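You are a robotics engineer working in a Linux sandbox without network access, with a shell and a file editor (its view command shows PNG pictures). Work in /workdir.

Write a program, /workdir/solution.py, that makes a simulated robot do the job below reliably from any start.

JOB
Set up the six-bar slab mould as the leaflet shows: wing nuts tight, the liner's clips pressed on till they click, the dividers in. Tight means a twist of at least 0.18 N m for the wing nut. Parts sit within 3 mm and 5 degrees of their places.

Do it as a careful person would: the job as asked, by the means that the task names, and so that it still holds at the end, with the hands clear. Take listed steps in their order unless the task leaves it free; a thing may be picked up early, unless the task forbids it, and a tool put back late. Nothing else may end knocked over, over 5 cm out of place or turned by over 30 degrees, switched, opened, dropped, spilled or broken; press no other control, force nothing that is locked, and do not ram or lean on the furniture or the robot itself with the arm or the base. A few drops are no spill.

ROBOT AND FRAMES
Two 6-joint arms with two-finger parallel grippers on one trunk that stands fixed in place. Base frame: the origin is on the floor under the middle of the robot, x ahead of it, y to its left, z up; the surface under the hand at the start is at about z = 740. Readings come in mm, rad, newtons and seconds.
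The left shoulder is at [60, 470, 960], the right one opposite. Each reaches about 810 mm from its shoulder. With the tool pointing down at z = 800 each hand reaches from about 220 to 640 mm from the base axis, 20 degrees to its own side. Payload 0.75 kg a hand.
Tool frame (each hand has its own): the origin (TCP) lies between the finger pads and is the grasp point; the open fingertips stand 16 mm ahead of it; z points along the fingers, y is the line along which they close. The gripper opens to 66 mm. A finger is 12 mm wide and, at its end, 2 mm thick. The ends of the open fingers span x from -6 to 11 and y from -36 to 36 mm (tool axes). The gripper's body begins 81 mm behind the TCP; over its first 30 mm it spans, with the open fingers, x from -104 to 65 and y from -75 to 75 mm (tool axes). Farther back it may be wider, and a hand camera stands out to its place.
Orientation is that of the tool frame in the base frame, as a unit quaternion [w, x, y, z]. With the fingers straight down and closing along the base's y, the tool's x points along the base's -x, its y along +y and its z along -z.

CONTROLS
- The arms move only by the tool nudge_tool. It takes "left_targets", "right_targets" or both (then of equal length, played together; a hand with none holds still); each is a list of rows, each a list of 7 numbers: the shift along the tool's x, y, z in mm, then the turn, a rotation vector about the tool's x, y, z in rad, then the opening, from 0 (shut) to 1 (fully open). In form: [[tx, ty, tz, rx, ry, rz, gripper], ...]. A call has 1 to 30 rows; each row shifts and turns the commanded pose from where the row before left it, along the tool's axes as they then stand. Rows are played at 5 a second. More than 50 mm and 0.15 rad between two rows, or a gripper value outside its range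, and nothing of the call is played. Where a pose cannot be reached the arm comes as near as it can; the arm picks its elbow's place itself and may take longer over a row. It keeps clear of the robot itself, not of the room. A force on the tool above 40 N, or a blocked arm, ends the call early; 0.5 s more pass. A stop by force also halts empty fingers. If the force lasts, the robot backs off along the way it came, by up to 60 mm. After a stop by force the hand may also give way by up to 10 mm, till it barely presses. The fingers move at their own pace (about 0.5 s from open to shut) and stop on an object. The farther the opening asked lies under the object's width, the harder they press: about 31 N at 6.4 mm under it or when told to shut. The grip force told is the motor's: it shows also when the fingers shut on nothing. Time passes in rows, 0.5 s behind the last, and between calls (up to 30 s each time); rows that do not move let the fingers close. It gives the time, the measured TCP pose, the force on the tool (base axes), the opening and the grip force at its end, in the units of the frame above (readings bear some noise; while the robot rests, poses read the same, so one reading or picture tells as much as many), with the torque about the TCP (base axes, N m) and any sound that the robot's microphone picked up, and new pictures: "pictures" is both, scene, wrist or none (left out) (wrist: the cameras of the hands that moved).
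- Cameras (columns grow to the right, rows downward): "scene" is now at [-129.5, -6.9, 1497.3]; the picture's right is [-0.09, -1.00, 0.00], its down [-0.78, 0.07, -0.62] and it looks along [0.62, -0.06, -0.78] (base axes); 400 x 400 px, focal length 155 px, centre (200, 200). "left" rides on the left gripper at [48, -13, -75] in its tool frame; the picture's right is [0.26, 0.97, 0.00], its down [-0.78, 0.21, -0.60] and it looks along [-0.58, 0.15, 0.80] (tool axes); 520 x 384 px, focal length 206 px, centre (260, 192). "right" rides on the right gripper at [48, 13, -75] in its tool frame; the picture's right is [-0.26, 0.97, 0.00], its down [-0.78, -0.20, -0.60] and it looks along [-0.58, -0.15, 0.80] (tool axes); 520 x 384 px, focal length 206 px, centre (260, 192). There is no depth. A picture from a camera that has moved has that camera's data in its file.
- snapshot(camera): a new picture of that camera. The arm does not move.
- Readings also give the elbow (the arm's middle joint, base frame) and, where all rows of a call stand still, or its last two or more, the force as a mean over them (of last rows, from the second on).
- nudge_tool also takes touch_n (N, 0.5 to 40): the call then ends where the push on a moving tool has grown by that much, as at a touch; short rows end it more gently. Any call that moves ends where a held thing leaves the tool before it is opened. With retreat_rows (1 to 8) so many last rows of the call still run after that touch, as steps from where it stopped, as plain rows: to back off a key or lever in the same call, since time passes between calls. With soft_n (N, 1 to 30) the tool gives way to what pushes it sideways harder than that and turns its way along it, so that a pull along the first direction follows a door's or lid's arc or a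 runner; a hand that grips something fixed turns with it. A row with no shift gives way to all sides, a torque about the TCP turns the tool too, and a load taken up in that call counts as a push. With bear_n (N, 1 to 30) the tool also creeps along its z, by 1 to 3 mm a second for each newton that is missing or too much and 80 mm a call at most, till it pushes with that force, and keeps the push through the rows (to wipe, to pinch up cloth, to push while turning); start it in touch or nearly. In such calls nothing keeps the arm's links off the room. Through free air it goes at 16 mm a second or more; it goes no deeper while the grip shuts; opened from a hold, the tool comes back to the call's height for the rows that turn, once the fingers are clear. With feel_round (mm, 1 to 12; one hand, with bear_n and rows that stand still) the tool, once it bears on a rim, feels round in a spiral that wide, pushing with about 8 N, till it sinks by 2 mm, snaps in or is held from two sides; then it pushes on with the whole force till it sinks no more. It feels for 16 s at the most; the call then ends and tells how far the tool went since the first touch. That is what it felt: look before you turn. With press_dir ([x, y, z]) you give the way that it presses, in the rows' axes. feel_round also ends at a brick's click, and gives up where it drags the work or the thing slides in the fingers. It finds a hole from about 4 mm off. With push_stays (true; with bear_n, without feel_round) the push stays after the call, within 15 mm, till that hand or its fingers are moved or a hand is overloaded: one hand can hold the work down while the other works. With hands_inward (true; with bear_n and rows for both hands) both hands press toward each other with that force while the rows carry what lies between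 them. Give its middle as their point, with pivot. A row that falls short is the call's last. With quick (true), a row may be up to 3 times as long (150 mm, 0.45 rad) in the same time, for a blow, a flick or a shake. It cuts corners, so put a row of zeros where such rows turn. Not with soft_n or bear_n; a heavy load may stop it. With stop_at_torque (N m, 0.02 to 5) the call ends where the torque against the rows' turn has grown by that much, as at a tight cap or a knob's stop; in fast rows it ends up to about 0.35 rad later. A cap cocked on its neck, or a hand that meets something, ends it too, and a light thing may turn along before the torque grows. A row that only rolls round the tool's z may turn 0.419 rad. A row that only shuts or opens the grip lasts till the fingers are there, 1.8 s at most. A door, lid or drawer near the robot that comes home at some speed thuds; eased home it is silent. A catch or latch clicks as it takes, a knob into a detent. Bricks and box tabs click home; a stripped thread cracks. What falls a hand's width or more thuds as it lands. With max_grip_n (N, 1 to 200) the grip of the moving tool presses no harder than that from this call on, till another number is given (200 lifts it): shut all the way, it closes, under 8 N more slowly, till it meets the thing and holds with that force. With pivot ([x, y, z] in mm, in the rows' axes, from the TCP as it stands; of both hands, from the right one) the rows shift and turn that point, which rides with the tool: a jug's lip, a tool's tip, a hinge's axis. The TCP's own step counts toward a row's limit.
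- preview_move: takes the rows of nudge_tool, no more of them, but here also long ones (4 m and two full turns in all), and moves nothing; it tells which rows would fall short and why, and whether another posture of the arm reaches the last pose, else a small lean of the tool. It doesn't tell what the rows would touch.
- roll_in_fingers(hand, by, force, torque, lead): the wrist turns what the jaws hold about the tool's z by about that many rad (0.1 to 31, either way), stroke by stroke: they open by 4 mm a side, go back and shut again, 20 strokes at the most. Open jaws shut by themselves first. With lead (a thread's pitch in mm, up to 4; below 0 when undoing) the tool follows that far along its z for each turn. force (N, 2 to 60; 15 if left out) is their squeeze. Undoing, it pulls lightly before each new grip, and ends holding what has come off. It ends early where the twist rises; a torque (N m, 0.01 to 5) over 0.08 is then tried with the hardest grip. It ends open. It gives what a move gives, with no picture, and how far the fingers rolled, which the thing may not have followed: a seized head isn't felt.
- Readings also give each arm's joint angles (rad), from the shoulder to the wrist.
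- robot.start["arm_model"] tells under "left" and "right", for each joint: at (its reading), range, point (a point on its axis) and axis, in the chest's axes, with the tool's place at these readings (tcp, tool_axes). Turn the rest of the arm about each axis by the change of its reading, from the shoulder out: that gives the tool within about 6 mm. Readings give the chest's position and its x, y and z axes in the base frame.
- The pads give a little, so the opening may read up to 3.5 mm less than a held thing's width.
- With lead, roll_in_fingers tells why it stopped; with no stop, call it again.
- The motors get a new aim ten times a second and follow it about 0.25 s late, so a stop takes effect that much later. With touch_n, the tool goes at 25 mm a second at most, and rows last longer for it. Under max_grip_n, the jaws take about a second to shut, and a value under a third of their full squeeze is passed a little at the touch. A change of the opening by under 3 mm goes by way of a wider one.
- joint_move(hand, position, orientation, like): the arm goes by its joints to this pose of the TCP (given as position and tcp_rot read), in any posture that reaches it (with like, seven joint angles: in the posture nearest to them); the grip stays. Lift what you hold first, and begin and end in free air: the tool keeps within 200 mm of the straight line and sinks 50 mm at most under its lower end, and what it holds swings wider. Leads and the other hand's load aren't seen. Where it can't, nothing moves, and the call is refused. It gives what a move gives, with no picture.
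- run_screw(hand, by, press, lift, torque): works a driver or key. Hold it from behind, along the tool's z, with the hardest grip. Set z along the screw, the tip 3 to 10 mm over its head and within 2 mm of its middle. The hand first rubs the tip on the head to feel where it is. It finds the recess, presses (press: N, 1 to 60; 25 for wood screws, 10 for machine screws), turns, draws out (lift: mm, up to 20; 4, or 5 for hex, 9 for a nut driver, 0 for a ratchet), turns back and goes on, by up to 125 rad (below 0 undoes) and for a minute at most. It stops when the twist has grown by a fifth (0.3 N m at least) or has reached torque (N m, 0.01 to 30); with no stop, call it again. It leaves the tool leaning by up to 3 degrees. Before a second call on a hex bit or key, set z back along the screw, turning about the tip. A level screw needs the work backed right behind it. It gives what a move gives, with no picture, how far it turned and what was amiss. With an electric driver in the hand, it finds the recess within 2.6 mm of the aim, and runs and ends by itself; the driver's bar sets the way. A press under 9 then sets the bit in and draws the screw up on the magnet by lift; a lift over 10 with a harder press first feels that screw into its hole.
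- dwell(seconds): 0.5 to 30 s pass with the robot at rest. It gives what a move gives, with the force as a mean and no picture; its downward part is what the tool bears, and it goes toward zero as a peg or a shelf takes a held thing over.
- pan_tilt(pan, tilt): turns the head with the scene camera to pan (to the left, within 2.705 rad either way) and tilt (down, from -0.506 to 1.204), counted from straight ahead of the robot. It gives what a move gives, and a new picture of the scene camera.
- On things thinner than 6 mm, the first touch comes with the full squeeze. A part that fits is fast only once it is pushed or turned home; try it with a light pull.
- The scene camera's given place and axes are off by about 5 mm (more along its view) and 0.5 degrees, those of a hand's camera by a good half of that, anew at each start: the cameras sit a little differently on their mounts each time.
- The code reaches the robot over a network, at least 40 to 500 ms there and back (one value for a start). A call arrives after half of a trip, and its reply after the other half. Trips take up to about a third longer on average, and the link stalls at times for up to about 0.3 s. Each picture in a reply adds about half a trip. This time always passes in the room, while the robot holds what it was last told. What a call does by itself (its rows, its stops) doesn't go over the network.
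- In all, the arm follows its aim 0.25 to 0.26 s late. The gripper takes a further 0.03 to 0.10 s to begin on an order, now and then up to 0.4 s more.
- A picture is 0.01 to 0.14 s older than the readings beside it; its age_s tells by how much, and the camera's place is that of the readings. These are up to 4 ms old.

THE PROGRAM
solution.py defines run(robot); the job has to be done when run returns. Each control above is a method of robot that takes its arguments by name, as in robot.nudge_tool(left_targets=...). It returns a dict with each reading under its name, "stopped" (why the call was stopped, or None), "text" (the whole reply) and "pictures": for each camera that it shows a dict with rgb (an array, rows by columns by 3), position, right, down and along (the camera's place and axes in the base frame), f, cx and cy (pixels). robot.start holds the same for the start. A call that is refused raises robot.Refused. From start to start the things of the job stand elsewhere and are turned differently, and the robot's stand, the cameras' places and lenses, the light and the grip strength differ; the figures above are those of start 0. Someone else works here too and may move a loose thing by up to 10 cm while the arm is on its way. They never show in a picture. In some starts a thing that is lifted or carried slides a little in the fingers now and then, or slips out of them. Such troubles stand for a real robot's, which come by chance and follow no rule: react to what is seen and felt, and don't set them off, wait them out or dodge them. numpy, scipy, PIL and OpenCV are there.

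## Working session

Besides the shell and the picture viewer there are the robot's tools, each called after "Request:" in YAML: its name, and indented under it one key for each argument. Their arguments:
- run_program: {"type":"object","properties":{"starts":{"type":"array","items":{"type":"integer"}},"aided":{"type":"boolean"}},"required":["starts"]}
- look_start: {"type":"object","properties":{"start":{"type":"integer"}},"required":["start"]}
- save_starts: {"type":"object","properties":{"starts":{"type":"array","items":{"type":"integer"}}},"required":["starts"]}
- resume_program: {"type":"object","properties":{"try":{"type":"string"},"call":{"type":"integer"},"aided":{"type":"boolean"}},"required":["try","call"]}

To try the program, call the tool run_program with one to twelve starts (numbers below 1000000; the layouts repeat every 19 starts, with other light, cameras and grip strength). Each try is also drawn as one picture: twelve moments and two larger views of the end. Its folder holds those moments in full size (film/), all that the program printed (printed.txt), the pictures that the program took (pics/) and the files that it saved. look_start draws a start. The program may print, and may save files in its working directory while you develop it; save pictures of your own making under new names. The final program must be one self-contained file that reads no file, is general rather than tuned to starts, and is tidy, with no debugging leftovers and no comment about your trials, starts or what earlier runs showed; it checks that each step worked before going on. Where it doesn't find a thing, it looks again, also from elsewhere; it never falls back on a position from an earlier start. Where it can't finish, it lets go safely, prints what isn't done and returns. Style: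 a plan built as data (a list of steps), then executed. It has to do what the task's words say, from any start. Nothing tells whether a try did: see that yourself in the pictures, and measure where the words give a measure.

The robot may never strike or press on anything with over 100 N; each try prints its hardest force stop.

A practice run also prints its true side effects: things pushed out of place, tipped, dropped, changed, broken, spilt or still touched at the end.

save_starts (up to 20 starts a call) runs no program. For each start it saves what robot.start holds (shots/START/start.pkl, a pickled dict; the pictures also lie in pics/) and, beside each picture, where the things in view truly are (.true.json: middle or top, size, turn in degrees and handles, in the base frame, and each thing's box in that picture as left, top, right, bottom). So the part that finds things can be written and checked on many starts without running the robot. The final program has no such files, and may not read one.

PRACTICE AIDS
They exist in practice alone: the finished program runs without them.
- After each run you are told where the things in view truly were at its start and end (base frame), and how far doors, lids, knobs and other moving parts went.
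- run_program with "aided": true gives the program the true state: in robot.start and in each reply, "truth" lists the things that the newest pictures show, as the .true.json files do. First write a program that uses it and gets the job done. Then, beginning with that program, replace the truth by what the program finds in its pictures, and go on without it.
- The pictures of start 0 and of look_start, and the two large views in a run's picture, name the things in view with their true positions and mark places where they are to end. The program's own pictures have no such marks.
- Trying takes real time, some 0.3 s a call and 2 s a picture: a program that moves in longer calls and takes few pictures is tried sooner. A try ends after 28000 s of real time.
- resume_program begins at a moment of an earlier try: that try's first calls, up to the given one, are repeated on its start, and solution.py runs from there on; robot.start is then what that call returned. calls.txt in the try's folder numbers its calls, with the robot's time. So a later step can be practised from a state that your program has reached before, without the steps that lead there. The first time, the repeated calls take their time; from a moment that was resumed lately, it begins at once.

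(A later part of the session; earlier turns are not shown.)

```bash
cd /workdir && cat src/e_*.py src/f_*.py
```

```text
# ---------------------------------------------------------------- what is known about the scene

ARM_STATES, MAX_PARTS = 24, 18
WOBBLE = spread(0.4, 0.14)  # the part of an arm's error that changes with its posture


class Part:
    """A thing on the table or in a hand; `place` is its pose on the board or in the holder's tool,
    `goal` its pose on the base, `slack` the covariance of a jump that it may make at any time,
    and `refusals` how often it has not gone home where it sits."""

    def __init__(self, kind, place, slot):
        self.kind, self.place, self.slot = kind, place, slot
        self.holder, self.goal, self.slack = None, None, None
        self.inspected, self.seated, self.refusals, self.misses, self.sightings = False, False, 0, 0, 0

    @property
    def pose(self):
        return self.holder.tool() @ self.place if self.holder else self.place

    @property
    def middle(self):
        return apply(self.pose, self.kind.shape.centre)


class World:
    """The Kalman filter. For each arm it has six states each for the joints' offsets, the shoulder's pose,
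    the camera's mount and the wobble; for each part it has six."""

    def __init__(self, reply, board):
        self.arms = [Arm('left', 1, reply, board), Arm('right', -1, reply, board)]
        self.board, self.parts = Part(BOARD, np.eye(4), None), []
        self.surveyed, self.missing = False, []
        self.covariance = np.eye(2 * ARM_STATES + 6 * MAX_PARTS)
        self.common = np.zeros((len(self.covariance), 6))  # how a motion of the board shows in the states
        for i, arm in enumerate(self.arms):
            arm.slot = i * ARM_STATES
            for k, block_ in enumerate((np.diag((np.array([1, 1, 1, 1.3, 1.3, 4]) * DEGREE) ** 2), spread(2.5, 0.3),
                                        spread((2, 2, 4), 0.35), WOBBLE)):
                self.forget(arm.slot + 6 * k, block_)
            self.common[arm.slot + 6:arm.slot + 12] = adjoint(inverse(arm.base))
        self.covariance += self.common @ spread((14, 10, 2), (0.1, 0.1, 0.9)) @ self.common.T

    def forget(self, slot, covariance):
        states = slice(slot, slot + 6)
        self.covariance[states] = self.covariance[:, states] = 0
        self.covariance[states, states] = covariance

    def add(self, kind, pose, covariance):
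        taken = {part.slot for part in self.parts}
        slot = next(slot for slot in range(2 * ARM_STATES, len(self.covariance), 6) if slot not in taken)
        self.parts.append(Part(kind, pose, slot))
        self.forget(slot, covariance)
        return self.parts[-1]

    def put(self, part, pose, covariance, holder=None):
        """Sets a part's pose anew, on the table or in a hand."""
        if part.holder:
            part.holder.held = None
        part.holder, part.place = holder, inverse(holder.tool()) @ pose if holder else pose
        part.misses, part.slack = 0, None
        if holder:
            holder.held, holder.hold = part, holder.opening
        self.forget(part.slot, covariance)

    def lose(self, part):
        """Forgets a part; it has to be looked for near where it was last."""
        self.put(part, part.pose, np.eye(6))
        self.parts.remove(part)
        self.missing.append(part)
        part.seated = False

    def loosen(self, part, covariance):
        self.covariance[part.slot:part.slot + 6, part.slot:part.slot + 6] += covariance

    def jolt(self):
        """Allows for the loose board, and the mould between its battens, having been pushed a little."""
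        mould = np.zeros(self.common.shape)
        for part in self.parts:
            mould[part.slot:part.slot + 6] = part.seated * adjoint(inverse(part.pose))
        for motion, size in ((self.common, 1.0), (mould, 0.5)):
            self.covariance += motion @ spread((size, size, 0), (0, 0, size / 10)) @ motion.T

    def other(self, arm):
        return self.arms[arm is self.arms[0]]

    def things(self, without=()):
        return [(part.kind.shape, part.pose) for part in [self.board] + self.parts if part not in without]

    def read(self, reply):
        for arm in self.arms:
            before = arm.joints
            arm.read(reply)
            kept = np.exp(-norm((arm.joints - before) * LEVER) / 150)
            states = slice(arm.slot + 18, arm.slot + 24)
            arm.wobble = arm.wobble * kept
            self.covariance[states] *= kept
            self.covariance[:, states] *= kept
            self.covariance[states, states] += (1 - kept ** 2) * WOBBLE

    def tool_motion(self, arm):
        """How the states move the tool, in the board's axes."""
        result = np.zeros((6, len(self.covariance)))
        origins, axes = arm.axes([arm.base @ link for link in arm.links(arm.joints + arm.offsets)])
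        result[:, arm.slot:arm.slot + 6] = np.c_[np.cross(origins, axes), axes].T
        result[:, arm.slot + 6:arm.slot + 12] = adjoint(arm.base)
        result[:, arm.slot + 18:arm.slot + 24] = adjoint(arm.tool())
        return result

    def part_motion(self, part):
        result = self.tool_motion(part.holder) if part.holder else np.zeros((6, len(self.covariance)))
        if part.slot:
            result[:, part.slot:part.slot + 6] = adjoint(part.pose)
        return result

    def seen_motion(self, part, arm):
        """How the states move a part against an arm's camera, in the part's axes."""
        camera = self.tool_motion(arm)
        camera[:, arm.slot + 12:arm.slot + 18] = adjoint(arm.camera())
        return adjoint(inverse(part.pose)) @ (self.part_motion(part) - camera)

    def doubt(self, part):
        """How far, in mm, the rim of a part may lie from where it is believed to be."""
        if not part.slot:
            return 0.0
        variances = np.diag(self.covariance)[part.slot:part.slot + 6]
        return np.sqrt(variances[:3].sum() + variances[3:].sum() * part.kind.shape.radius ** 2 / 2)

    def correct(self, link, information, pull):
        """Kalman update by a measurement of `link @ states`, given in information form."""
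        cross = self.covariance @ link.T
        gain = cross @ inverse(np.eye(len(link)) + information @ link @ cross)
        change = gain @ pull
        self.covariance -= gain @ information @ cross.T
        self.covariance = (self.covariance + self.covariance.T) / 2
        for arm in self.arms:
            offsets, base, mount, wobble = change[arm.slot:arm.slot + ARM_STATES].reshape(4, 6)
            arm.offsets, arm.wobble = arm.offsets + offsets, arm.wobble + wobble
            arm.base, arm.mount = arm.base @ from_vector(base), arm.mount @ from_vector(mount)
        for part in self.parts:
            part.place = part.place @ from_vector(change[part.slot:part.slot + 6])

    def view(self, arm, picture):
        view = View(picture, arm.camera())
        other = self.other(arm)
        view.hide([apply(arm.tool(), solid.points) for solid in arm.shape().solids[:6]]
                  + [apply(other.tool(), solid.points) for solid in other.shape().solids]
                  + [other.cloud(other.joints)[-len(FOREARM_SKIN)::3]])
        if len(arm.tints) < 5:
            arm.tints.append(view.green_tint(self.things()))
        view.tones -= np.median(arm.tints, 0)
        return view

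    def measure(self, arm, view, part, others, tries=1):
        """Fits one part to a view and learns from it."""
        shape, pose = part.kind.shape, part.pose
        link = self.seen_motion(part, arm)
        floor = spread(0.15, 0.15 / shape.radius / DEGREE)
        prior = link @ self.covariance @ link.T + floor
        fit = best_fit([view], shape, pose, prior, others, tries)
        for growth, enough, needed in ((1, 0.8, 0.62), (9, 0.55, 0.74)):
            if part.slack is not None and fit and fit.count >= 12 and fit.share < enough:
                wide = best_fit([view], shape, pose, prior + growth * part.slack, others, 6)
                if wide is None or wide.share < max(needed, fit.share + 0.1):
                    continue
                jump = to_vector(inverse(pose) @ wide.pose)
                if wide.share * wide.count - fit.share * fit.count > 10 + 3 * jump @ inverse(prior + part.slack) @ jump:
                    note('jump', arm.name, part.kind.name, fit.share * 100, fit.count, wide.share * 100, wide.count, to_vector(inverse(pose) @ wide.pose))
                    self.loosen(part, growth * part.slack)
                    fit, prior = wide, prior + growth * part.slack
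        if fit is None or fit.count < 12:
            return None
        if fit.share < 0.5:
            part.misses += fit.count > 25
            return fit
        part.misses, part.sightings, arm.sightings = 0, part.sightings + 1, arm.sightings + 1
        damping = inverse(np.eye(6) + fit.information @ floor)
        pull = (fit.information + inverse(prior)) @ to_vector(inverse(pose) @ fit.pose)
        self.correct(link, damping @ fit.information, damping @ pull)
        view.camera = arm.camera()
        return fit

    def absorb(self, arm, picture):
        """Learns from a hand's picture, from the best known part to the least known one."""
        view = self.view(arm, picture)
        if not arm.sightings:
            self.measure(arm, view, Part(EMPTY_NEST, np.eye(4), None), [], tries=6)
        for part in sorted([self.board] + self.parts, key=self.doubt):
            self.measure(arm, view, part, self.things([part]))
        return view


def leaflet_height(x, y):
    """The room that the leaflet takes up, which leans behind the board."""
    return np.clip((x - 180) * 2.2 - 3 * np.maximum(np.abs(y - 10) - 235, 0), TABLE, 270)


def heights(things, xs, ys):
    """The height of the highest of these things over each point of a square grid."""
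    result = np.full((len(xs), len(ys)), TABLE, np.float32)
    solids = [apply(pose, solid.points) for shape, pose in things for solid in shape.solids]
    for points in sorted(solids, key=lambda points: points[:, 2].max()):
        cells = np.rint((points[:, 1::-1] - (ys[0], xs[0])) / (xs[1] - xs[0]) * 8).astype(np.int32)
        cv2.fillConvexPoly(result, cv2.convexHull(cells), float(points[:, 2].max()), shift=3)
    return result


class Terrain:
    """Height map of all that stands on the table, the leaflet and the robot's deck, grown by three margins."""
    CELL, CORNER, CELLS = 2.0, np.array([-500.0, -760.0]), (560, 760)
    MARGINS = ((1, 0.0), (2, 3.0), (5, 10.0))  # cells sideways, mm upward

    def __init__(self, world, without=()):
        x, y = (self.CORNER[i] + self.CELL * np.arange(self.CELLS[i]) for i in (0, 1))
        tops = heights(world.things([arm.held for arm in world.arms] + list(without)), x, y)
        deck = np.where(x[:, None] < world.arms[0].base[0, 3] + 130, 95, TABLE if world.surveyed else 100)
        tops = np.maximum(tops, np.maximum(leaflet_height(x[:, None], y), deck).astype(np.float32))
        self.maps = np.array([cv2.dilate(tops, cv2.getStructuringElement(cv2.MORPH_ELLIPSE, (2 * cells + 1,) * 2)) + up
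                              for cells, up in self.MARGINS])

    def clearance(self, points, margin):
        """Height of the lowest point over the terrain; `margin` may differ from point to point."""
        cells = np.clip(np.rint((points[..., :2] - self.CORNER) / self.CELL), 0, np.array(self.CELLS) - 1).astype(int)
        return (points[..., 2] - self.maps[margin, cells[..., 0], cells[..., 1]]).min(-1)

    def hand_clearance(self, arm, tools, opening, margin):
        """The same for a hand at work: its fingers may come closer than its body, and their tips closer still."""
        points = arm.shape(opening).skin(5)
        return self.clearance(apply(tools, points), np.minimum((points[:, 2] < -15) * 1 + (points[:, 2] < -55), margin))


# ---------------------------------------------------------------- moving the arms and looking

SIGHT = turn(1, -0.3)  # the direction in the tool's axes in which a hand's camera sees past the fingers
REST = np.array([0.1, -0.35, 1.75, 0, 1.35, 0])


def grid(*values):
    return [axis.ravel() for axis in np.meshgrid(*values, indexing='ij')]


def effort(change):
    """The size of a change of joint angles, as mm of travel."""
    return np.maximum(norm(change * LEVER), 250 * norm(change[..., 3:]))


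def along(stops, top_speed, least_speed):
    """Joint angles along a polyline, in steps that grow to top_speed and shrink again toward its end."""
    marks = np.r_[0, np.cumsum(effort(np.diff(stops, axis=0)) + 1e-6)]
    places = [0.0]
    while places[-1] < marks[-1]:
        places.append(places[-1] + np.clip(min(30 + places[-1], 0.55 * (marks[-1] - places[-1])), least_speed, top_speed))
    places = np.array(places[1:]) * marks[-1] / places[-1]
    return np.column_stack([np.interp(places, marks, joint) for joint in np.transpose(stops)])


class Mover:
    """Moves the arms clear of things and of each other, and keeps the world up to date."""

    def __init__(self, robot, world):
        self.robot, self.world = robot, world
        self.clicks = 0  # how many clips were heard to snap on, and not to pop off again
        self.clicked = False  # whether the present clip is among them

    def take_in(self, mover, reply):
        """Reads the reply to an arm's move, and notices what has left a hand."""
        self.world.read(reply)
        for sound in re.findall('snap|pop', reply['text'].partition('heard:')[2].partition('\n')[0]):
            self.clicked = sound == 'snap'
            self.clicks += 1 if self.clicked else -1
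        if reply['stopped']:
            mover.aim = None
        for arm in self.world.arms:
            part = arm.held
            if part and arm.opening < 0.6:
                self.world.lose(part)
                raise Trouble('the %s slipped out of the fingers' % part.kind.name)
            if part and arm.grasp and arm.opening < 0.85 * arm.hold - 2:
                arm.grasp = None
                raise Trouble('the %s turned in the fingers' % part.kind.name)

    def sync(self, arm, joints):
        """Goes to joint angles by an absolute move, after which the commanded pose is known."""
        aim = arm.command(joints, arm.joints)
        pose = arm.shoulder @ arm.links(aim)[6]
        try:
            reply = self.robot.joint_move(
                hand=arm.name, position=pose[:3, 3].tolist(), like=np.insert(aim, 2, 0).tolist(),
                orientation=np.roll(Rotation.from_matrix(pose[:3, :3]).as_quat(), 1).tolist())
        except self.robot.Refused as refusal:
            note('refused', str(refusal), arm.joints, joints, self.world.other(arm).joints)
            raise Trouble('the %s arm refuses a move: %s' % (arm.name, refusal))
        arm.aim = aim
        self.take_in(arm, reply)
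        if reply['stopped']:
            raise Trouble('the %s arm was stopped: %s' % (arm.name, reply['stopped']))

    def rows(self, arm, aim, grip):
        """Rows of nudge_tool that take the commanded pose to new joint angles."""
        count = 1
        while True:
            poses = arm.links(np.linspace(arm.aim, aim, count + 1))[6]
            steps = np.array([to_vector(step) for step in inverse(poses[:-1]) @ poses[1:]])
            if norm(steps[:, :3]).max() < 145 and norm(steps[:, 3:]).max() < 0.44:
                arm.aim = aim
                return [step.tolist() + [grip / FULL_OPENING] for step in steps]
            count += 1

    def play(self, arm, path, grip=None, push=0.0, look=False, rest=0, **options):
        """Runs through joint angles, a row for each; `grip` is the opening and `push` a downward force,
        each one number for all rows or one for each. Returns the view if it looks, else the reply."""
        if arm.aim is None:
            self.sync(arm, arm.joints)
        rows, before = [], arm.joints
        for joints, opening, force in zip(path, np.broadcast_to(arm.grip if grip is None else grip, len(path)),
                                          np.broadcast_to(push, len(path))):
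            arm.grip = float(np.clip(opening, 0, FULL_OPENING))
            rows += self.rows(arm, arm.aim if joints is None else arm.command(joints, before, force), arm.grip)
            before = before if joints is None else joints
        rows += [[0.0] * 6 + [arm.grip / FULL_OPENING]] * max(rest, int(look))
        if (norm(np.array(rows)[:, :6].reshape(-1, 2, 3)) > (49, 0.148)).any():
            options['quick'] = True
        for first in range(0, len(rows), 30):
            pictures = dict(pictures='wrist') if look and first + 30 >= len(rows) else {}
            reply = self.robot.nudge_tool(**{arm.name + '_targets': rows[first:first + 30]}, **pictures, **options)
            self.take_in(arm, reply)
            if reply['stopped']:
                raise Trouble('the %s arm was stopped: %s' % (arm.name, reply['stopped']))
            if 'out of reach' in reply['text']:
                arm.aim = None
                raise Trouble('the %s arm cannot reach a pose' % arm.name)
        return self.world.absorb(arm, reply['pictures'][arm.name]) if look else reply

    def roll(self, arm, angle, step, torque):
        """Rolls the wrist alone to a joint angle; tells whether it met this torque on the way."""
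        change = angle - arm.aim[5]
        count = int(abs(change) / step) + 1
        rows = [[0, 0, 0, 0, 0, -arm.side * change / count, arm.grip / FULL_OPENING]] * count
        reply = self.robot.nudge_tool(**{arm.name + '_targets': rows}, stop_at_torque=torque)
        arm.aim = np.r_[arm.aim[:5], angle]
        self.take_in(arm, reply)
        return 'torque' in (reply['stopped'] or '')

    def look(self, arm):
        return self.world.absorb(arm, self.robot.snapshot(camera=arm.name)['pictures'][arm.name])

    def straight(self, arm, poses, step=20.0, joints=None):
        """Joint angles along straight lines through tool poses, from where the arm is or from `joints`."""
        joints = arm.joints if joints is None else joints
        start, path = arm.tool(joints), []
        for pose in poses:
            change = to_vector(inverse(start) @ pose)
            count = int(max(norm(change[:3]) / step, norm(change[3:]) / 0.12)) + 1
            for k in range(1, count + 1):
                before, joints = joints, arm.solve(start @ from_vector(change * k / count), joints)[0]
                if np.abs(joints - before).max() > 1:
                    raise Trouble('the %s wrist cannot follow a straight line' % arm.name)
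                path.append(np.clip(joints, JOINT_RANGE[:, 0] - 0.05, JOINT_RANGE[:, 1] + 0.05))
            start = pose
        return path

    def apart(self, cloud, tree, margin):
        """Whether each cloud of points stays a margin away from the points of a tree."""
        return np.isinf(tree.query(cloud, distance_upper_bound=margin)[0]).all(-1)

    def route(self, arm, goal, avoid_other=True):
        """The stops of a free path to joint angles: direct, or with the arm raised from the shoulder on the way."""
        terrain, other = Terrain(self.world), self.world.other(arm)
        tree = cKDTree(other.cloud(other.joints))
        up = -np.eye(6)[1]
        lifts = sorted(product((0, 0.1, 0.22, 0.4, 0.6), repeat=2), key=sum)
        for (margin, gap), (first, last) in product(((2, 40), (1, 18)), lifts):
            stops = [arm.joints] + [arm.joints + first * up] * (first > 0) + [goal + last * up] * (last > 0) + [goal]
            clouds = arm.cloud(along(stops, 14, 14), 8)
            ends = np.minimum(np.arange(len(clouds)), np.arange(len(clouds))[::-1]) < 2
            if (terrain.clearance(clouds, np.where(ends, 0, margin)[:, None]) > 0).all() and (
                    not avoid_other or self.apart(clouds[~ends, ::3], tree, gap).all()
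                    and self.apart(clouds[ends, ::3], tree, 10).all()):
                return stops
        return None

    def follow(self, arm, stops, grip=None, look=False):
        """Goes along a route. Rows cannot steer through a straight wrist, so that stretch goes by the joints."""
        path = along(stops, 50 if arm.held else 80, 18)
        straight = np.flatnonzero(np.abs(path[:, 4]) < 0.25)
        if len(straight) or abs(arm.joints[4]) < 0.25:
            first, last = (straight[0], straight[-1]) if len(straight) else (0, -1)
            if first > 1:
                self.play(arm, path[:first])
            last = min(last + 1, len(path) - 1)
            for index in range(last, first - 1, -4)[::-1]:
                self.sync(arm, path[index])
            path = path[min(last + 1, len(path) - 1):]
        view = self.play(arm, path, grip, look=look)
        if np.abs(arm.joints - stops[-1]).max() > 0.1:
            arm.aim = None
            raise Trouble('the %s arm did not get where it was sent' % arm.name)
        return view

    def park(self, arm):
        stops = self.route(arm, REST)
        if stops is None:
            raise Trouble('the %s arm finds no way back' % arm.name)
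        self.follow(arm, stops)

    def travel(self, arm, goal, **options):
        """Goes to joint angles by a free route; the other arm makes way if it must."""
        stops = self.route(arm, goal)
        if stops is None and self.route(arm, goal, avoid_other=False):
            self.park(self.world.other(arm))
            stops = self.route(arm, goal)
        if stops is None:
            raise Trouble('the %s arm finds no free way' % arm.name)
        return self.follow(arm, stops, **options)

    def viewpoints(self, arm, target, distances):
        """Postures in which the camera faces a point, with their cost and the direction from the point to it."""
        azimuth, slant, roll, distance = grid(np.arange(0, 360, 30) * DEGREE, np.array([8, 25, 40, 55, 68]) * DEGREE,
                                              np.arange(0, 360, 30) * DEGREE, distances)
        rays = frame(None, target) @ turn(2, azimuth) @ turn(1, np.pi + slant) @ turn(2, roll)
        rays[:, :3, 3] -= rays[:, :3, 2] * distance[:, None]
        joints, cost = arm.solve(rays @ inverse(frame(SIGHT[:3, :3], arm.mount[:3, 3])))
        cost = cost + norm((joints - arm.joints) * LEVER) / 300 + 1.5 * (joints[:, 4] < 0.25)
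        within = np.isfinite(cost)
        return joints[within], cost[within], -rays[within, :3, 2]

    def survey(self, arm, spots, distances=(230, 280)):
        """Pictures of spots on the table from above, each in a new posture of the wrist."""
        views, postures = [], []
        for spot in spots:
            joints, cost, directions = self.viewpoints(arm, (*spot, 0), distances)
            cost += 10 * (1 - directions[:, 2])
            for posture in postures:
                cost += 1.5 * np.exp(-norm(joints[:, 3:] - posture[3:]) ** 2)
            postures.append(self.first_free(arm, joints, cost))
            views.append(self.travel(arm, postures[-1], grip=FULL_OPENING, look=True))
        return views

    def first_free(self, arm, joints, cost):
        terrain = Terrain(self.world)
        for index in np.argsort(cost)[:300]:
            if terrain.clearance(arm.cloud(joints[index], 8, FULL_OPENING), 2) > 8:
                return joints[index]
        raise Trouble('the %s hand finds no place to look from' % arm.name)
```

```bash
cd /workdir && cat src/g_*.py
```

```text
# ---------------------------------------------------------------- finding things

BACKDROPS = [MATERIALS.index(name) for name in ('table', 'green', 'base', 'wood', 'batten', 'white', 'blue')]
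LOOK_ALIKE = {'wood': ('wood', 'base', 'batten', 'hole'), 'blue': ('blue',), 'white': ('white',),
              'steel': ('steel', 'black', 'hole', 'room'), 'black': ('steel', 'black', 'hole', 'room')}


def map_of(view, image, xs, ys, z):
    """An image laid on the plane at height z; NaN where that is out of view, or behind the robot or a known thing."""
    local = apply(inverse(view.camera), np.stack(np.broadcast_arrays(xs[:, None], ys, z), -1))
    pixels = view.pixels(local)
    covered = (lookup(view.hidden, pixels, 1.0) > 0.01) | (lookup(view.depth, pixels) < local[..., 2] - 6)
    return np.where(covered, np.nan, lookup(image, pixels))


def find_board(picture):
    """The rough pose of the green board, with the pale base on it, from the scene camera."""
    view = View(picture, read_camera(picture))
    view.hidden[view.rgb.max(2) < 45] = 1
    green = np.clip(-view.tones[..., 1] - view.tones[..., 2], -0.3, 1.0)
    pale = np.clip(view.tones[..., 0] - 4.9, 0, 0.4) / 0.4 * (view.tones[..., 2] < -0.15)
    xs, ys = np.arange(100.0, 900, 4), np.arange(-760.0, 760, 4)
    green, pale = (map_of(view, image.astype(np.float32), xs, ys, 749 + z) for image, z in ((green, 0), (pale, BASE_TOP)))
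    x, y = np.meshgrid(np.arange(-200.0, 201, 4), np.arange(-480.0, 481, 4), indexing='ij')
    best = (-np.inf,)
    for yaw in np.arange(-8, 9) * DEGREE:
        u, v = x * np.cos(yaw) + y * np.sin(yaw), y * np.cos(yaw) - x * np.sin(yaw)
        score = 0
        for image, inside in ((green, np.minimum(150 - np.abs(u), 425 - np.abs(v))),
                              (pale, np.minimum(95 - np.abs(u - BASE_X), 145 - np.abs(v)))):
            rim = (np.clip(inside / 4, -1, 1) * (np.abs(inside) < 35)).astype(np.float32)
            level = np.nanmean(np.nanpercentile(image, (30, 97)))
            score = score + cv2.matchTemplate(np.nan_to_num(image - level).astype(np.float32), rim, cv2.TM_CCORR)
        i, j = np.unravel_index(score.argmax(), score.shape)
        best = max(best, (score[i, j], xs[i] + 200, ys[j] + 480, yaw))
    return shift(best[1], best[2], 749) @ turn(2, best[3])


def ramp(values, low, high):
    return np.clip((values - low) / (high - low), 0, 1)


def grown(mask, pixels):
    return cv2.dilate(mask.astype(np.uint8), np.ones((2 * pixels + 1,) * 2)) > 0


def ground(x, y):
    """The height of the board or the table at a place."""
    return np.where((np.abs(x) < 150) & (np.abs(y) < 425), 0.0, TABLE)


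def strangeness(view, material, faces_up):
    """How much each pixel differs from the bare surface that should be there."""
    result, small = np.full(material.shape, np.inf, np.float32), view.tones[::4, ::4]
    for index, up in product(BACKDROPS, (True, False)):
        region, hue = (material == index) & (faces_up == up), (TOP_TONES if up else SIDE_TONES)[index, 1:]
        bare = (region & (view.hidden == 0))[::4, ::4] & (norm(small[..., 1:] - hue) < 1.5 * HUE_SPREAD[index])
        if bare.sum() > 20:
            usual = middle = np.median(small[bare], 0)
            for width in (0.35, 0.2, 0.12):
                weight = bare * np.exp(-(norm(small - usual) / width) ** 2)
                total, weight = (cv2.GaussianBlur(image, (0, 0), 5) for image in (small * weight[..., None], weight))
                usual = (total + 0.02 * middle) / (weight[..., None] + 0.02)
            distance = norm((view.tones - cv2.resize(usual, tuple(view.size))) * np.float32([1, 1.5, 1.5]))
            result = np.where(grown(region, 4), np.minimum(result, distance), result)
    return result


def evidence(view, kind, things):
    """For each pixel, from 0 to 1, whether it shows the material of a kind; NaN where a known thing looks alike."""
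    depth, behind, faces_up = view.backdrop(things)
    view.depth = depth.astype(np.float32)
    warmth, material = view.tones[..., 1] - view.tones[..., 2], MATERIALS[kind.shape.materials[0]]
    if material == 'wood':
        shown = ramp(warmth, 0.45, 0.85) * (0.3 + 0.7 * ramp(view.tones[..., 0] - np.median(view.tones[..., 0]), -0.35, 0))
    elif material == 'blue':
        shown = ramp(-warmth, 0.3, 0.7)
    elif material == 'white':
        rims = cv2.morphologyEx(view.tones[..., 0], cv2.MORPH_TOPHAT, np.ones((11, 11)))
        shown = ramp(rims, 0.04, 0.25) * ramp(-warmth, -0.6, -0.35)
    else:
        shown = ramp(strangeness(view, behind, faces_up), 0.08, 0.3) * ramp(-np.abs(warmth - 0.1), -0.9, -0.6)
    alike = grown(np.isin(behind, [MATERIALS.index(name) for name in LOOK_ALIKE[material]]), 3)
    return np.where(alike, np.nan, cv2.dilate(shown.astype(np.float32), np.ones((2, 2)))).astype(np.float32)


def stencil(kind, pose, cell):
    """Weights that add up what lies within the outline of a part's upper half, less what lies round it."""
    size = int((kind.shape.radius + 10) / cell)
    inside, top = np.zeros((2 * size + 1,) * 2, np.uint8), apply(pose, kind.shape.points)[:, 2].max()
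    for points in (apply(pose, solid.points) for solid in kind.shape.solids):
        if points[:, 2].max() > 0.45 * top:
            cv2.fillConvexPoly(inside, cv2.convexHull(np.int32((points[:, 1::-1] / cell + size) * 8)), 1, shift=3)
    gap = ndimage.distance_transform_edt(inside == 0) * cell
    around = (gap > 1.5 * cell) & (gap < 10 + cell)
    return (inside / inside.sum() - around / around.sum()).astype(np.float32)


def agreement(views, clues, xs, ys, z):
    """A map of how far all views agree that there is something at height z."""
    layers = np.array([map_of(view, clue, xs, ys, z) for view, clue in zip(views, clues)])
    total = np.nansum(np.log(0.15 + layers), 0) + 0.7 * np.log(0.3)
    return (np.exp(total / (np.isfinite(layers).sum(0) + 0.7)) - 0.15).astype(np.float32)


def without_lines(image, length):
    """Takes out lines along the board's axes that are so many cells long: edges and shadows."""
    return image - np.maximum(*(ndimage.grey_opening(image, size) for size in ((1, length), (length, 1))))


def guesses(views, clues, kind, things, xs, ys):
    """Poses in an area at which the views agree on the material and outline of a kind, the likeliest first."""
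    cell, shares, turns = (1.5, (0.3, 0.85), 12) if kind.small else (2.5, (1.0,), 60)
    xs, ys = (np.arange(low, high, cell, dtype=np.float32) for low, high in (xs, ys))
    floor = heights(things, xs, ys) if kind.small else ground(xs[:, None], ys)
    best, which, poses = np.zeros(floor.shape, np.float32), np.zeros(floor.shape, int), []
    for rest in kind.rests()[:1 if kind.small else 2]:
        height = apply(rest, kind.shape.points)[:, 2].max()
        maps = [np.mean([agreement(views, clues, xs, ys, level + share * height) for share in shares], 0)
                for level in ([floor] if kind.small else [0, TABLE])]
        maps = [without_lines(maps[0], 55)] if kind.small else maps
        for pose in turn(2, np.arange(turns) * np.pi / turns) @ rest:
            matches = [cv2.filter2D(image, -1, stencil(kind, pose, cell), borderType=cv2.BORDER_CONSTANT) for image in maps]
            match = np.where(floor == 0, matches[0], matches[-1])
            which[match > best], best = len(poses), np.maximum(best, match)
            poses.append(pose)
    best[leaflet_height(xs[:, None], ys) > 30] = 0
    if kind.small:
        best[grown(floor > 5, 6)] *= 0.5  # known things cast shadows
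    while best.max() > 0.1:
        i, j = np.unravel_index(best.argmax(), best.shape)
        pose = shift(xs[i], ys[j], floor[i, j]) @ poses[which[i, j]]
        yield pose
        outline = cv2.convexHull(apply(pose, kind.shape.points)[:, 1::-1].astype(np.float32))
        taken = cv2.fillConvexPoly(np.zeros(best.shape, np.uint8), np.int32((outline - (ys[0], xs[0])) / cell), 1)
        best[grown(taken, 5)] = 0


def tumbled(views, clues, kind, xs, ys):
    """Poses of any slant that a large part may have in an area: drawn at random, and bred where the views agree."""
    cell, shape = 4.0, kind.shape
    xs, ys, zs = (np.arange(low, high, cell, dtype=np.float32) for low, high in (xs, ys, (TABLE, 150)))
    space = np.stack([agreement(views, clues, xs, ys, z) for z in zs], -1)
    space[leaflet_height(xs[:, None], ys) > 30] = 0
    corner, points = np.array([xs[0], ys[0], zs[0]]), shape.skin(shape.radius / 5) - shape.centre
    blobs = ndimage.gaussian_filter(space, 3)
    for _ in range(3):
        peak = corner + cell * np.array(np.unravel_index(blobs.argmax(), blobs.shape))
        poses, brood = frame(None, peak)[None], 12000
        for size in (None, 10, 7, 5, 3, 2):
            steps = np.tile(np.eye(4), (len(poses), brood, 1, 1))
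            turns = RANDOM.standard_normal((steps.size // 16, 3)) * (size / np.array([30, 80, 80]) if size else 3)
            steps[..., :3, :3] = Rotation.from_rotvec(turns).as_matrix().reshape(-1, brood, 3, 3)
            steps[..., :3, 3] = RANDOM.standard_normal((len(poses), brood, 3)) * (size or shape.radius / 4)
            poses = np.concatenate([poses, (poses[:, None] @ steps).reshape(-1, 4, 4)])
            merit = ndimage.map_coordinates(space, ((apply(poses, points) - corner) / cell).T, order=1).mean(0)
            poses, brood = poses[np.argsort(-merit)[:50]], 40
        yield poses[0] @ frame(None, -shape.centre)
        blobs[np.ix_(np.abs(xs - peak[0]) < 30, np.abs(ys - peak[1]) < 30)] *= 0.7


def best_views(views, points, things, count):
    """The views that show most of some points, from near by and from different sides."""
    worth, directions = [], []
    for view in views:
        local = apply(inverse(view.camera), points)
        depth = cast(view.camera, things, local[:, :2] / np.maximum(local[:, 2:], 1))[0]
        shown = (lookup(view.hidden, view.pixels(local)[None], 1.0)[0] == 0) & (depth > local[:, 2] - 3) & (local[:, 2] > 20)
        worth.append(shown.mean() ** 2 / norm(local).mean())
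        directions.append(unit(view.camera[:3, 3] - points.mean(0)))
    worth, chosen = np.array(worth), []
    while worth.max() > 0 and len(chosen) < count:
        chosen.append(worth.argmax())
        worth *= 1 - 0.5 * np.exp(-(norm(np.array(directions) - directions[chosen[-1]]) / 0.3) ** 2)
        worth[chosen] = 0
    return [views[i] for i in chosen]


def about_middle(kind, pose, covariance):
    """A covariance that is given about a part's middle in the board's axes, in the part's own axes."""
    carry = adjoint(frame(pose[:3, :3].T, kind.shape.centre))
    return carry @ covariance @ carry.T


def overlaps(kind, pose, things):
    """Whether a part at this pose would be inside something else."""
    points = apply(pose, np.vstack([0.7 * solid.skin(kind.shape.radius / 5) + 0.3 * solid.points.mean(0) for solid in kind.shape.solids]))
    for shape, other in things:
        local = apply(inverse(other), points)
        inside = norm(local - shape.centre) < 0.8 * shape.radius if shape.radius < 40 else depth_outside(shape, local) < -1.5
        if inside.mean() > 0.15:
            return True
    return False


def identify(views, kind, guess, things, enough):
    """The best fit of a kind near a guess. It is tried in more and more poses until a share of its edges is `enough`."""
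    views = best_views(views, apply(guess, kind.shape.skin(kind.shape.radius / 3)), things, 5)
    middle, fits = apply(guess, kind.shape.centre), []

    def attempt(pose, covariance, tries=1):
        fit = best_fit(views, kind.shape, pose, about_middle(kind, pose, covariance), things, tries)
        if fit and fit.count > 25 and not overlaps(kind, fit.pose, things):
            fits.append(fit)
            fits.sort(key=lambda fit: -fit.merit - 0.03 * fit.pose[2, 2])

    if kind.small:
        place = shift(*middle[:2], apply(guess, kind.shape.points)[:, 2].min()) @ turn(2, heading(guess))
        rounds = [[place @ turn(2, yaw * DEGREE) @ rest for yaw in range(0, 360 if number else 180, 45)]
                  for number, rest in enumerate(kind.rests())]
    else:
        flips = [turn(axis, np.pi) for axis in range(3)] if kind.lying else []
        rounds = [[guess] + [guess @ frame(None, kind.shape.centre) @ flip @ frame(None, -kind.shape.centre) for flip in flips]]
    for poses in rounds:
        for pose in poses:
            attempt(pose, spread((5, 5, 3), (9, 9, 14)) if kind.small else spread((4, 4, 2), 2))
        if fits and fits[0].share >= enough:
            return fits[0]
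    for fit in fits[:3]:
        attempt(fit.pose, spread(3, 14) if kind.small else spread(6, 4), 4)
    return fits[0] if fits else None


def find(views, kind, things, area, count, hints=()):
    """Fits of up to so many parts of a kind that are not among the known things; `hints` are poses to try first."""
    clues, fits = [evidence(view, kind, things) for view in views], []
    likely = islice(guesses(views, clues, kind, things, *area), count + 2 + 8 * kind.small)
    for guess in chain(hints, likely, () if kind.small else tumbled(views, clues, kind, *area)):
        fit = identify(views, kind, guess, things + [(kind.shape, fit.pose) for fit in fits], 0.62)
        fits += [fit] if fit and fit.merit > (0.55 if kind is NUT else 0.5) else []
        if sum(fit.merit > (0.62 if kind is NUT else 0.54) for fit in fits) >= count:
            break
    return sorted(fits, key=lambda fit: -fit.merit)[:count]


STOCK = {LONG_WALL: 2, END_WALL: 2, LINER: 1, LONG_DIVIDER: 1, SHORT_DIVIDER: 2, CLIP: 4, NUT: 4}  # the large ones first
WORK_AREA = np.array([(-200, 330), (-600, 600)])
SURVEY_SPOTS = np.array([(30, 20), (0, 80), (-120, 40), (-120, 200), (-120, 340), (-100, 460), (0, 330), (80, 460),
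                         (130, 330), (90, 190)])  # of the left hand; those of the right one are mirrored


class Finder(Mover):
    """Looks for parts."""

    def discover(self, views, kind, area, hints=()):
        """Notes the parts of a kind that the views show in an area and that are not known yet."""
        wanted = STOCK[kind] - sum(part.kind is kind for part in self.world.parts)
        fits = find(views, kind, self.world.things(), area, wanted, hints) if wanted else []
        for fit in fits:
            note('found', kind.name, fit.share * 100, apply(fit.pose, kind.shape.centre), np.degrees(np.arccos(fit.pose[2, 2])))
            self.world.add(kind, fit.pose, about_middle(kind, fit.pose, spread(1.5, 3 if kind.small else 1)))
        return fits

    def explore(self):
        """Looks over the whole table with both hands; a second time it does so from other places."""
        views = []
        for arm in self.world.arms:
            self.park(self.world.other(arm))
            spots = SURVEY_SPOTS + RANDOM.uniform(-50, 50, SURVEY_SPOTS.shape) * self.world.surveyed
            views += self.survey(arm, spots * (1, arm.side))
        if min(arm.sightings for arm in self.world.arms) < 3:
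            raise Trouble('the hand cameras do not find the board')
        for kind in STOCK:
            self.discover(views, kind, WORK_AREA)
        self.world.surveyed = True

    def circle(self, target, distances, slant, count):
        """Pictures of a point from different sides, by the free hand that gets there best."""
        def ease(arm):
            return np.sort(np.r_[self.viewpoints(arm, target, distances)[1], np.full(100, 20)])[:100].mean()
        arm, terrain = min((arm for arm in self.world.arms if not arm.held), key=ease), Terrain(self.world)
        views = []
        for _ in range(count):
            joints, cost, directions = self.viewpoints(arm, target, distances)
            cost += (np.arccos(directions[:, 2]) / DEGREE - slant) ** 2 / 300
            cost += 5 * (terrain.clearance(target + directions[:, None] * np.arange(30, 140, 6)[:, None], 1) < 0)
            for view in views:
                cost += 5 * np.exp(-(norm(directions - unit(view.camera[:3, 3] - target)) / (slant * DEGREE)) ** 2)
            views.append(self.travel(arm, self.first_free(arm, joints, cost), grip=FULL_OPENING, look=True))
        return views

    def seek(self, part, hints):
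        """Looks for a lost part round the place where it was last."""
        target = np.r_[np.clip(part.middle[:2], *WORK_AREA.T), 20]
        area = np.clip(target[:2, None] + np.array([-1, 1]) * (150 + part.kind.shape.radius), WORK_AREA[:, :1], WORK_AREA[:, 1:])
        views = []
        for distances, slant in (((240, 300), 25), ((200, 260), 45)):
            views += self.circle(target, distances, slant, 3)
            if self.discover(views, part.kind, area, hints):
                return

    def inspect(self, part):
        """Makes sure from close by how a small part lies."""
        views = self.circle(part.middle, (140, 180), 45, 2)
        fit = identify(views, part.kind, part.pose, self.world.things([part]), 0.88)
        note('inspect', fit and (fit.share * 100, apply(fit.pose, part.kind.shape.centre).round(), (heading(fit.pose) / DEGREE).round(), np.degrees(np.arccos(fit.pose[2, 2])).round()), truth_of(ROBOT, part.kind, part.middle))
        if fit is None or fit.share < 0.6:
            self.world.lose(part)
            raise Trouble('the %s is not where it was' % part.kind.name)
        self.world.put(part, fit.pose, about_middle(part.kind, fit.pose, spread(1.5, 3)))
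        part.inspected = True
```

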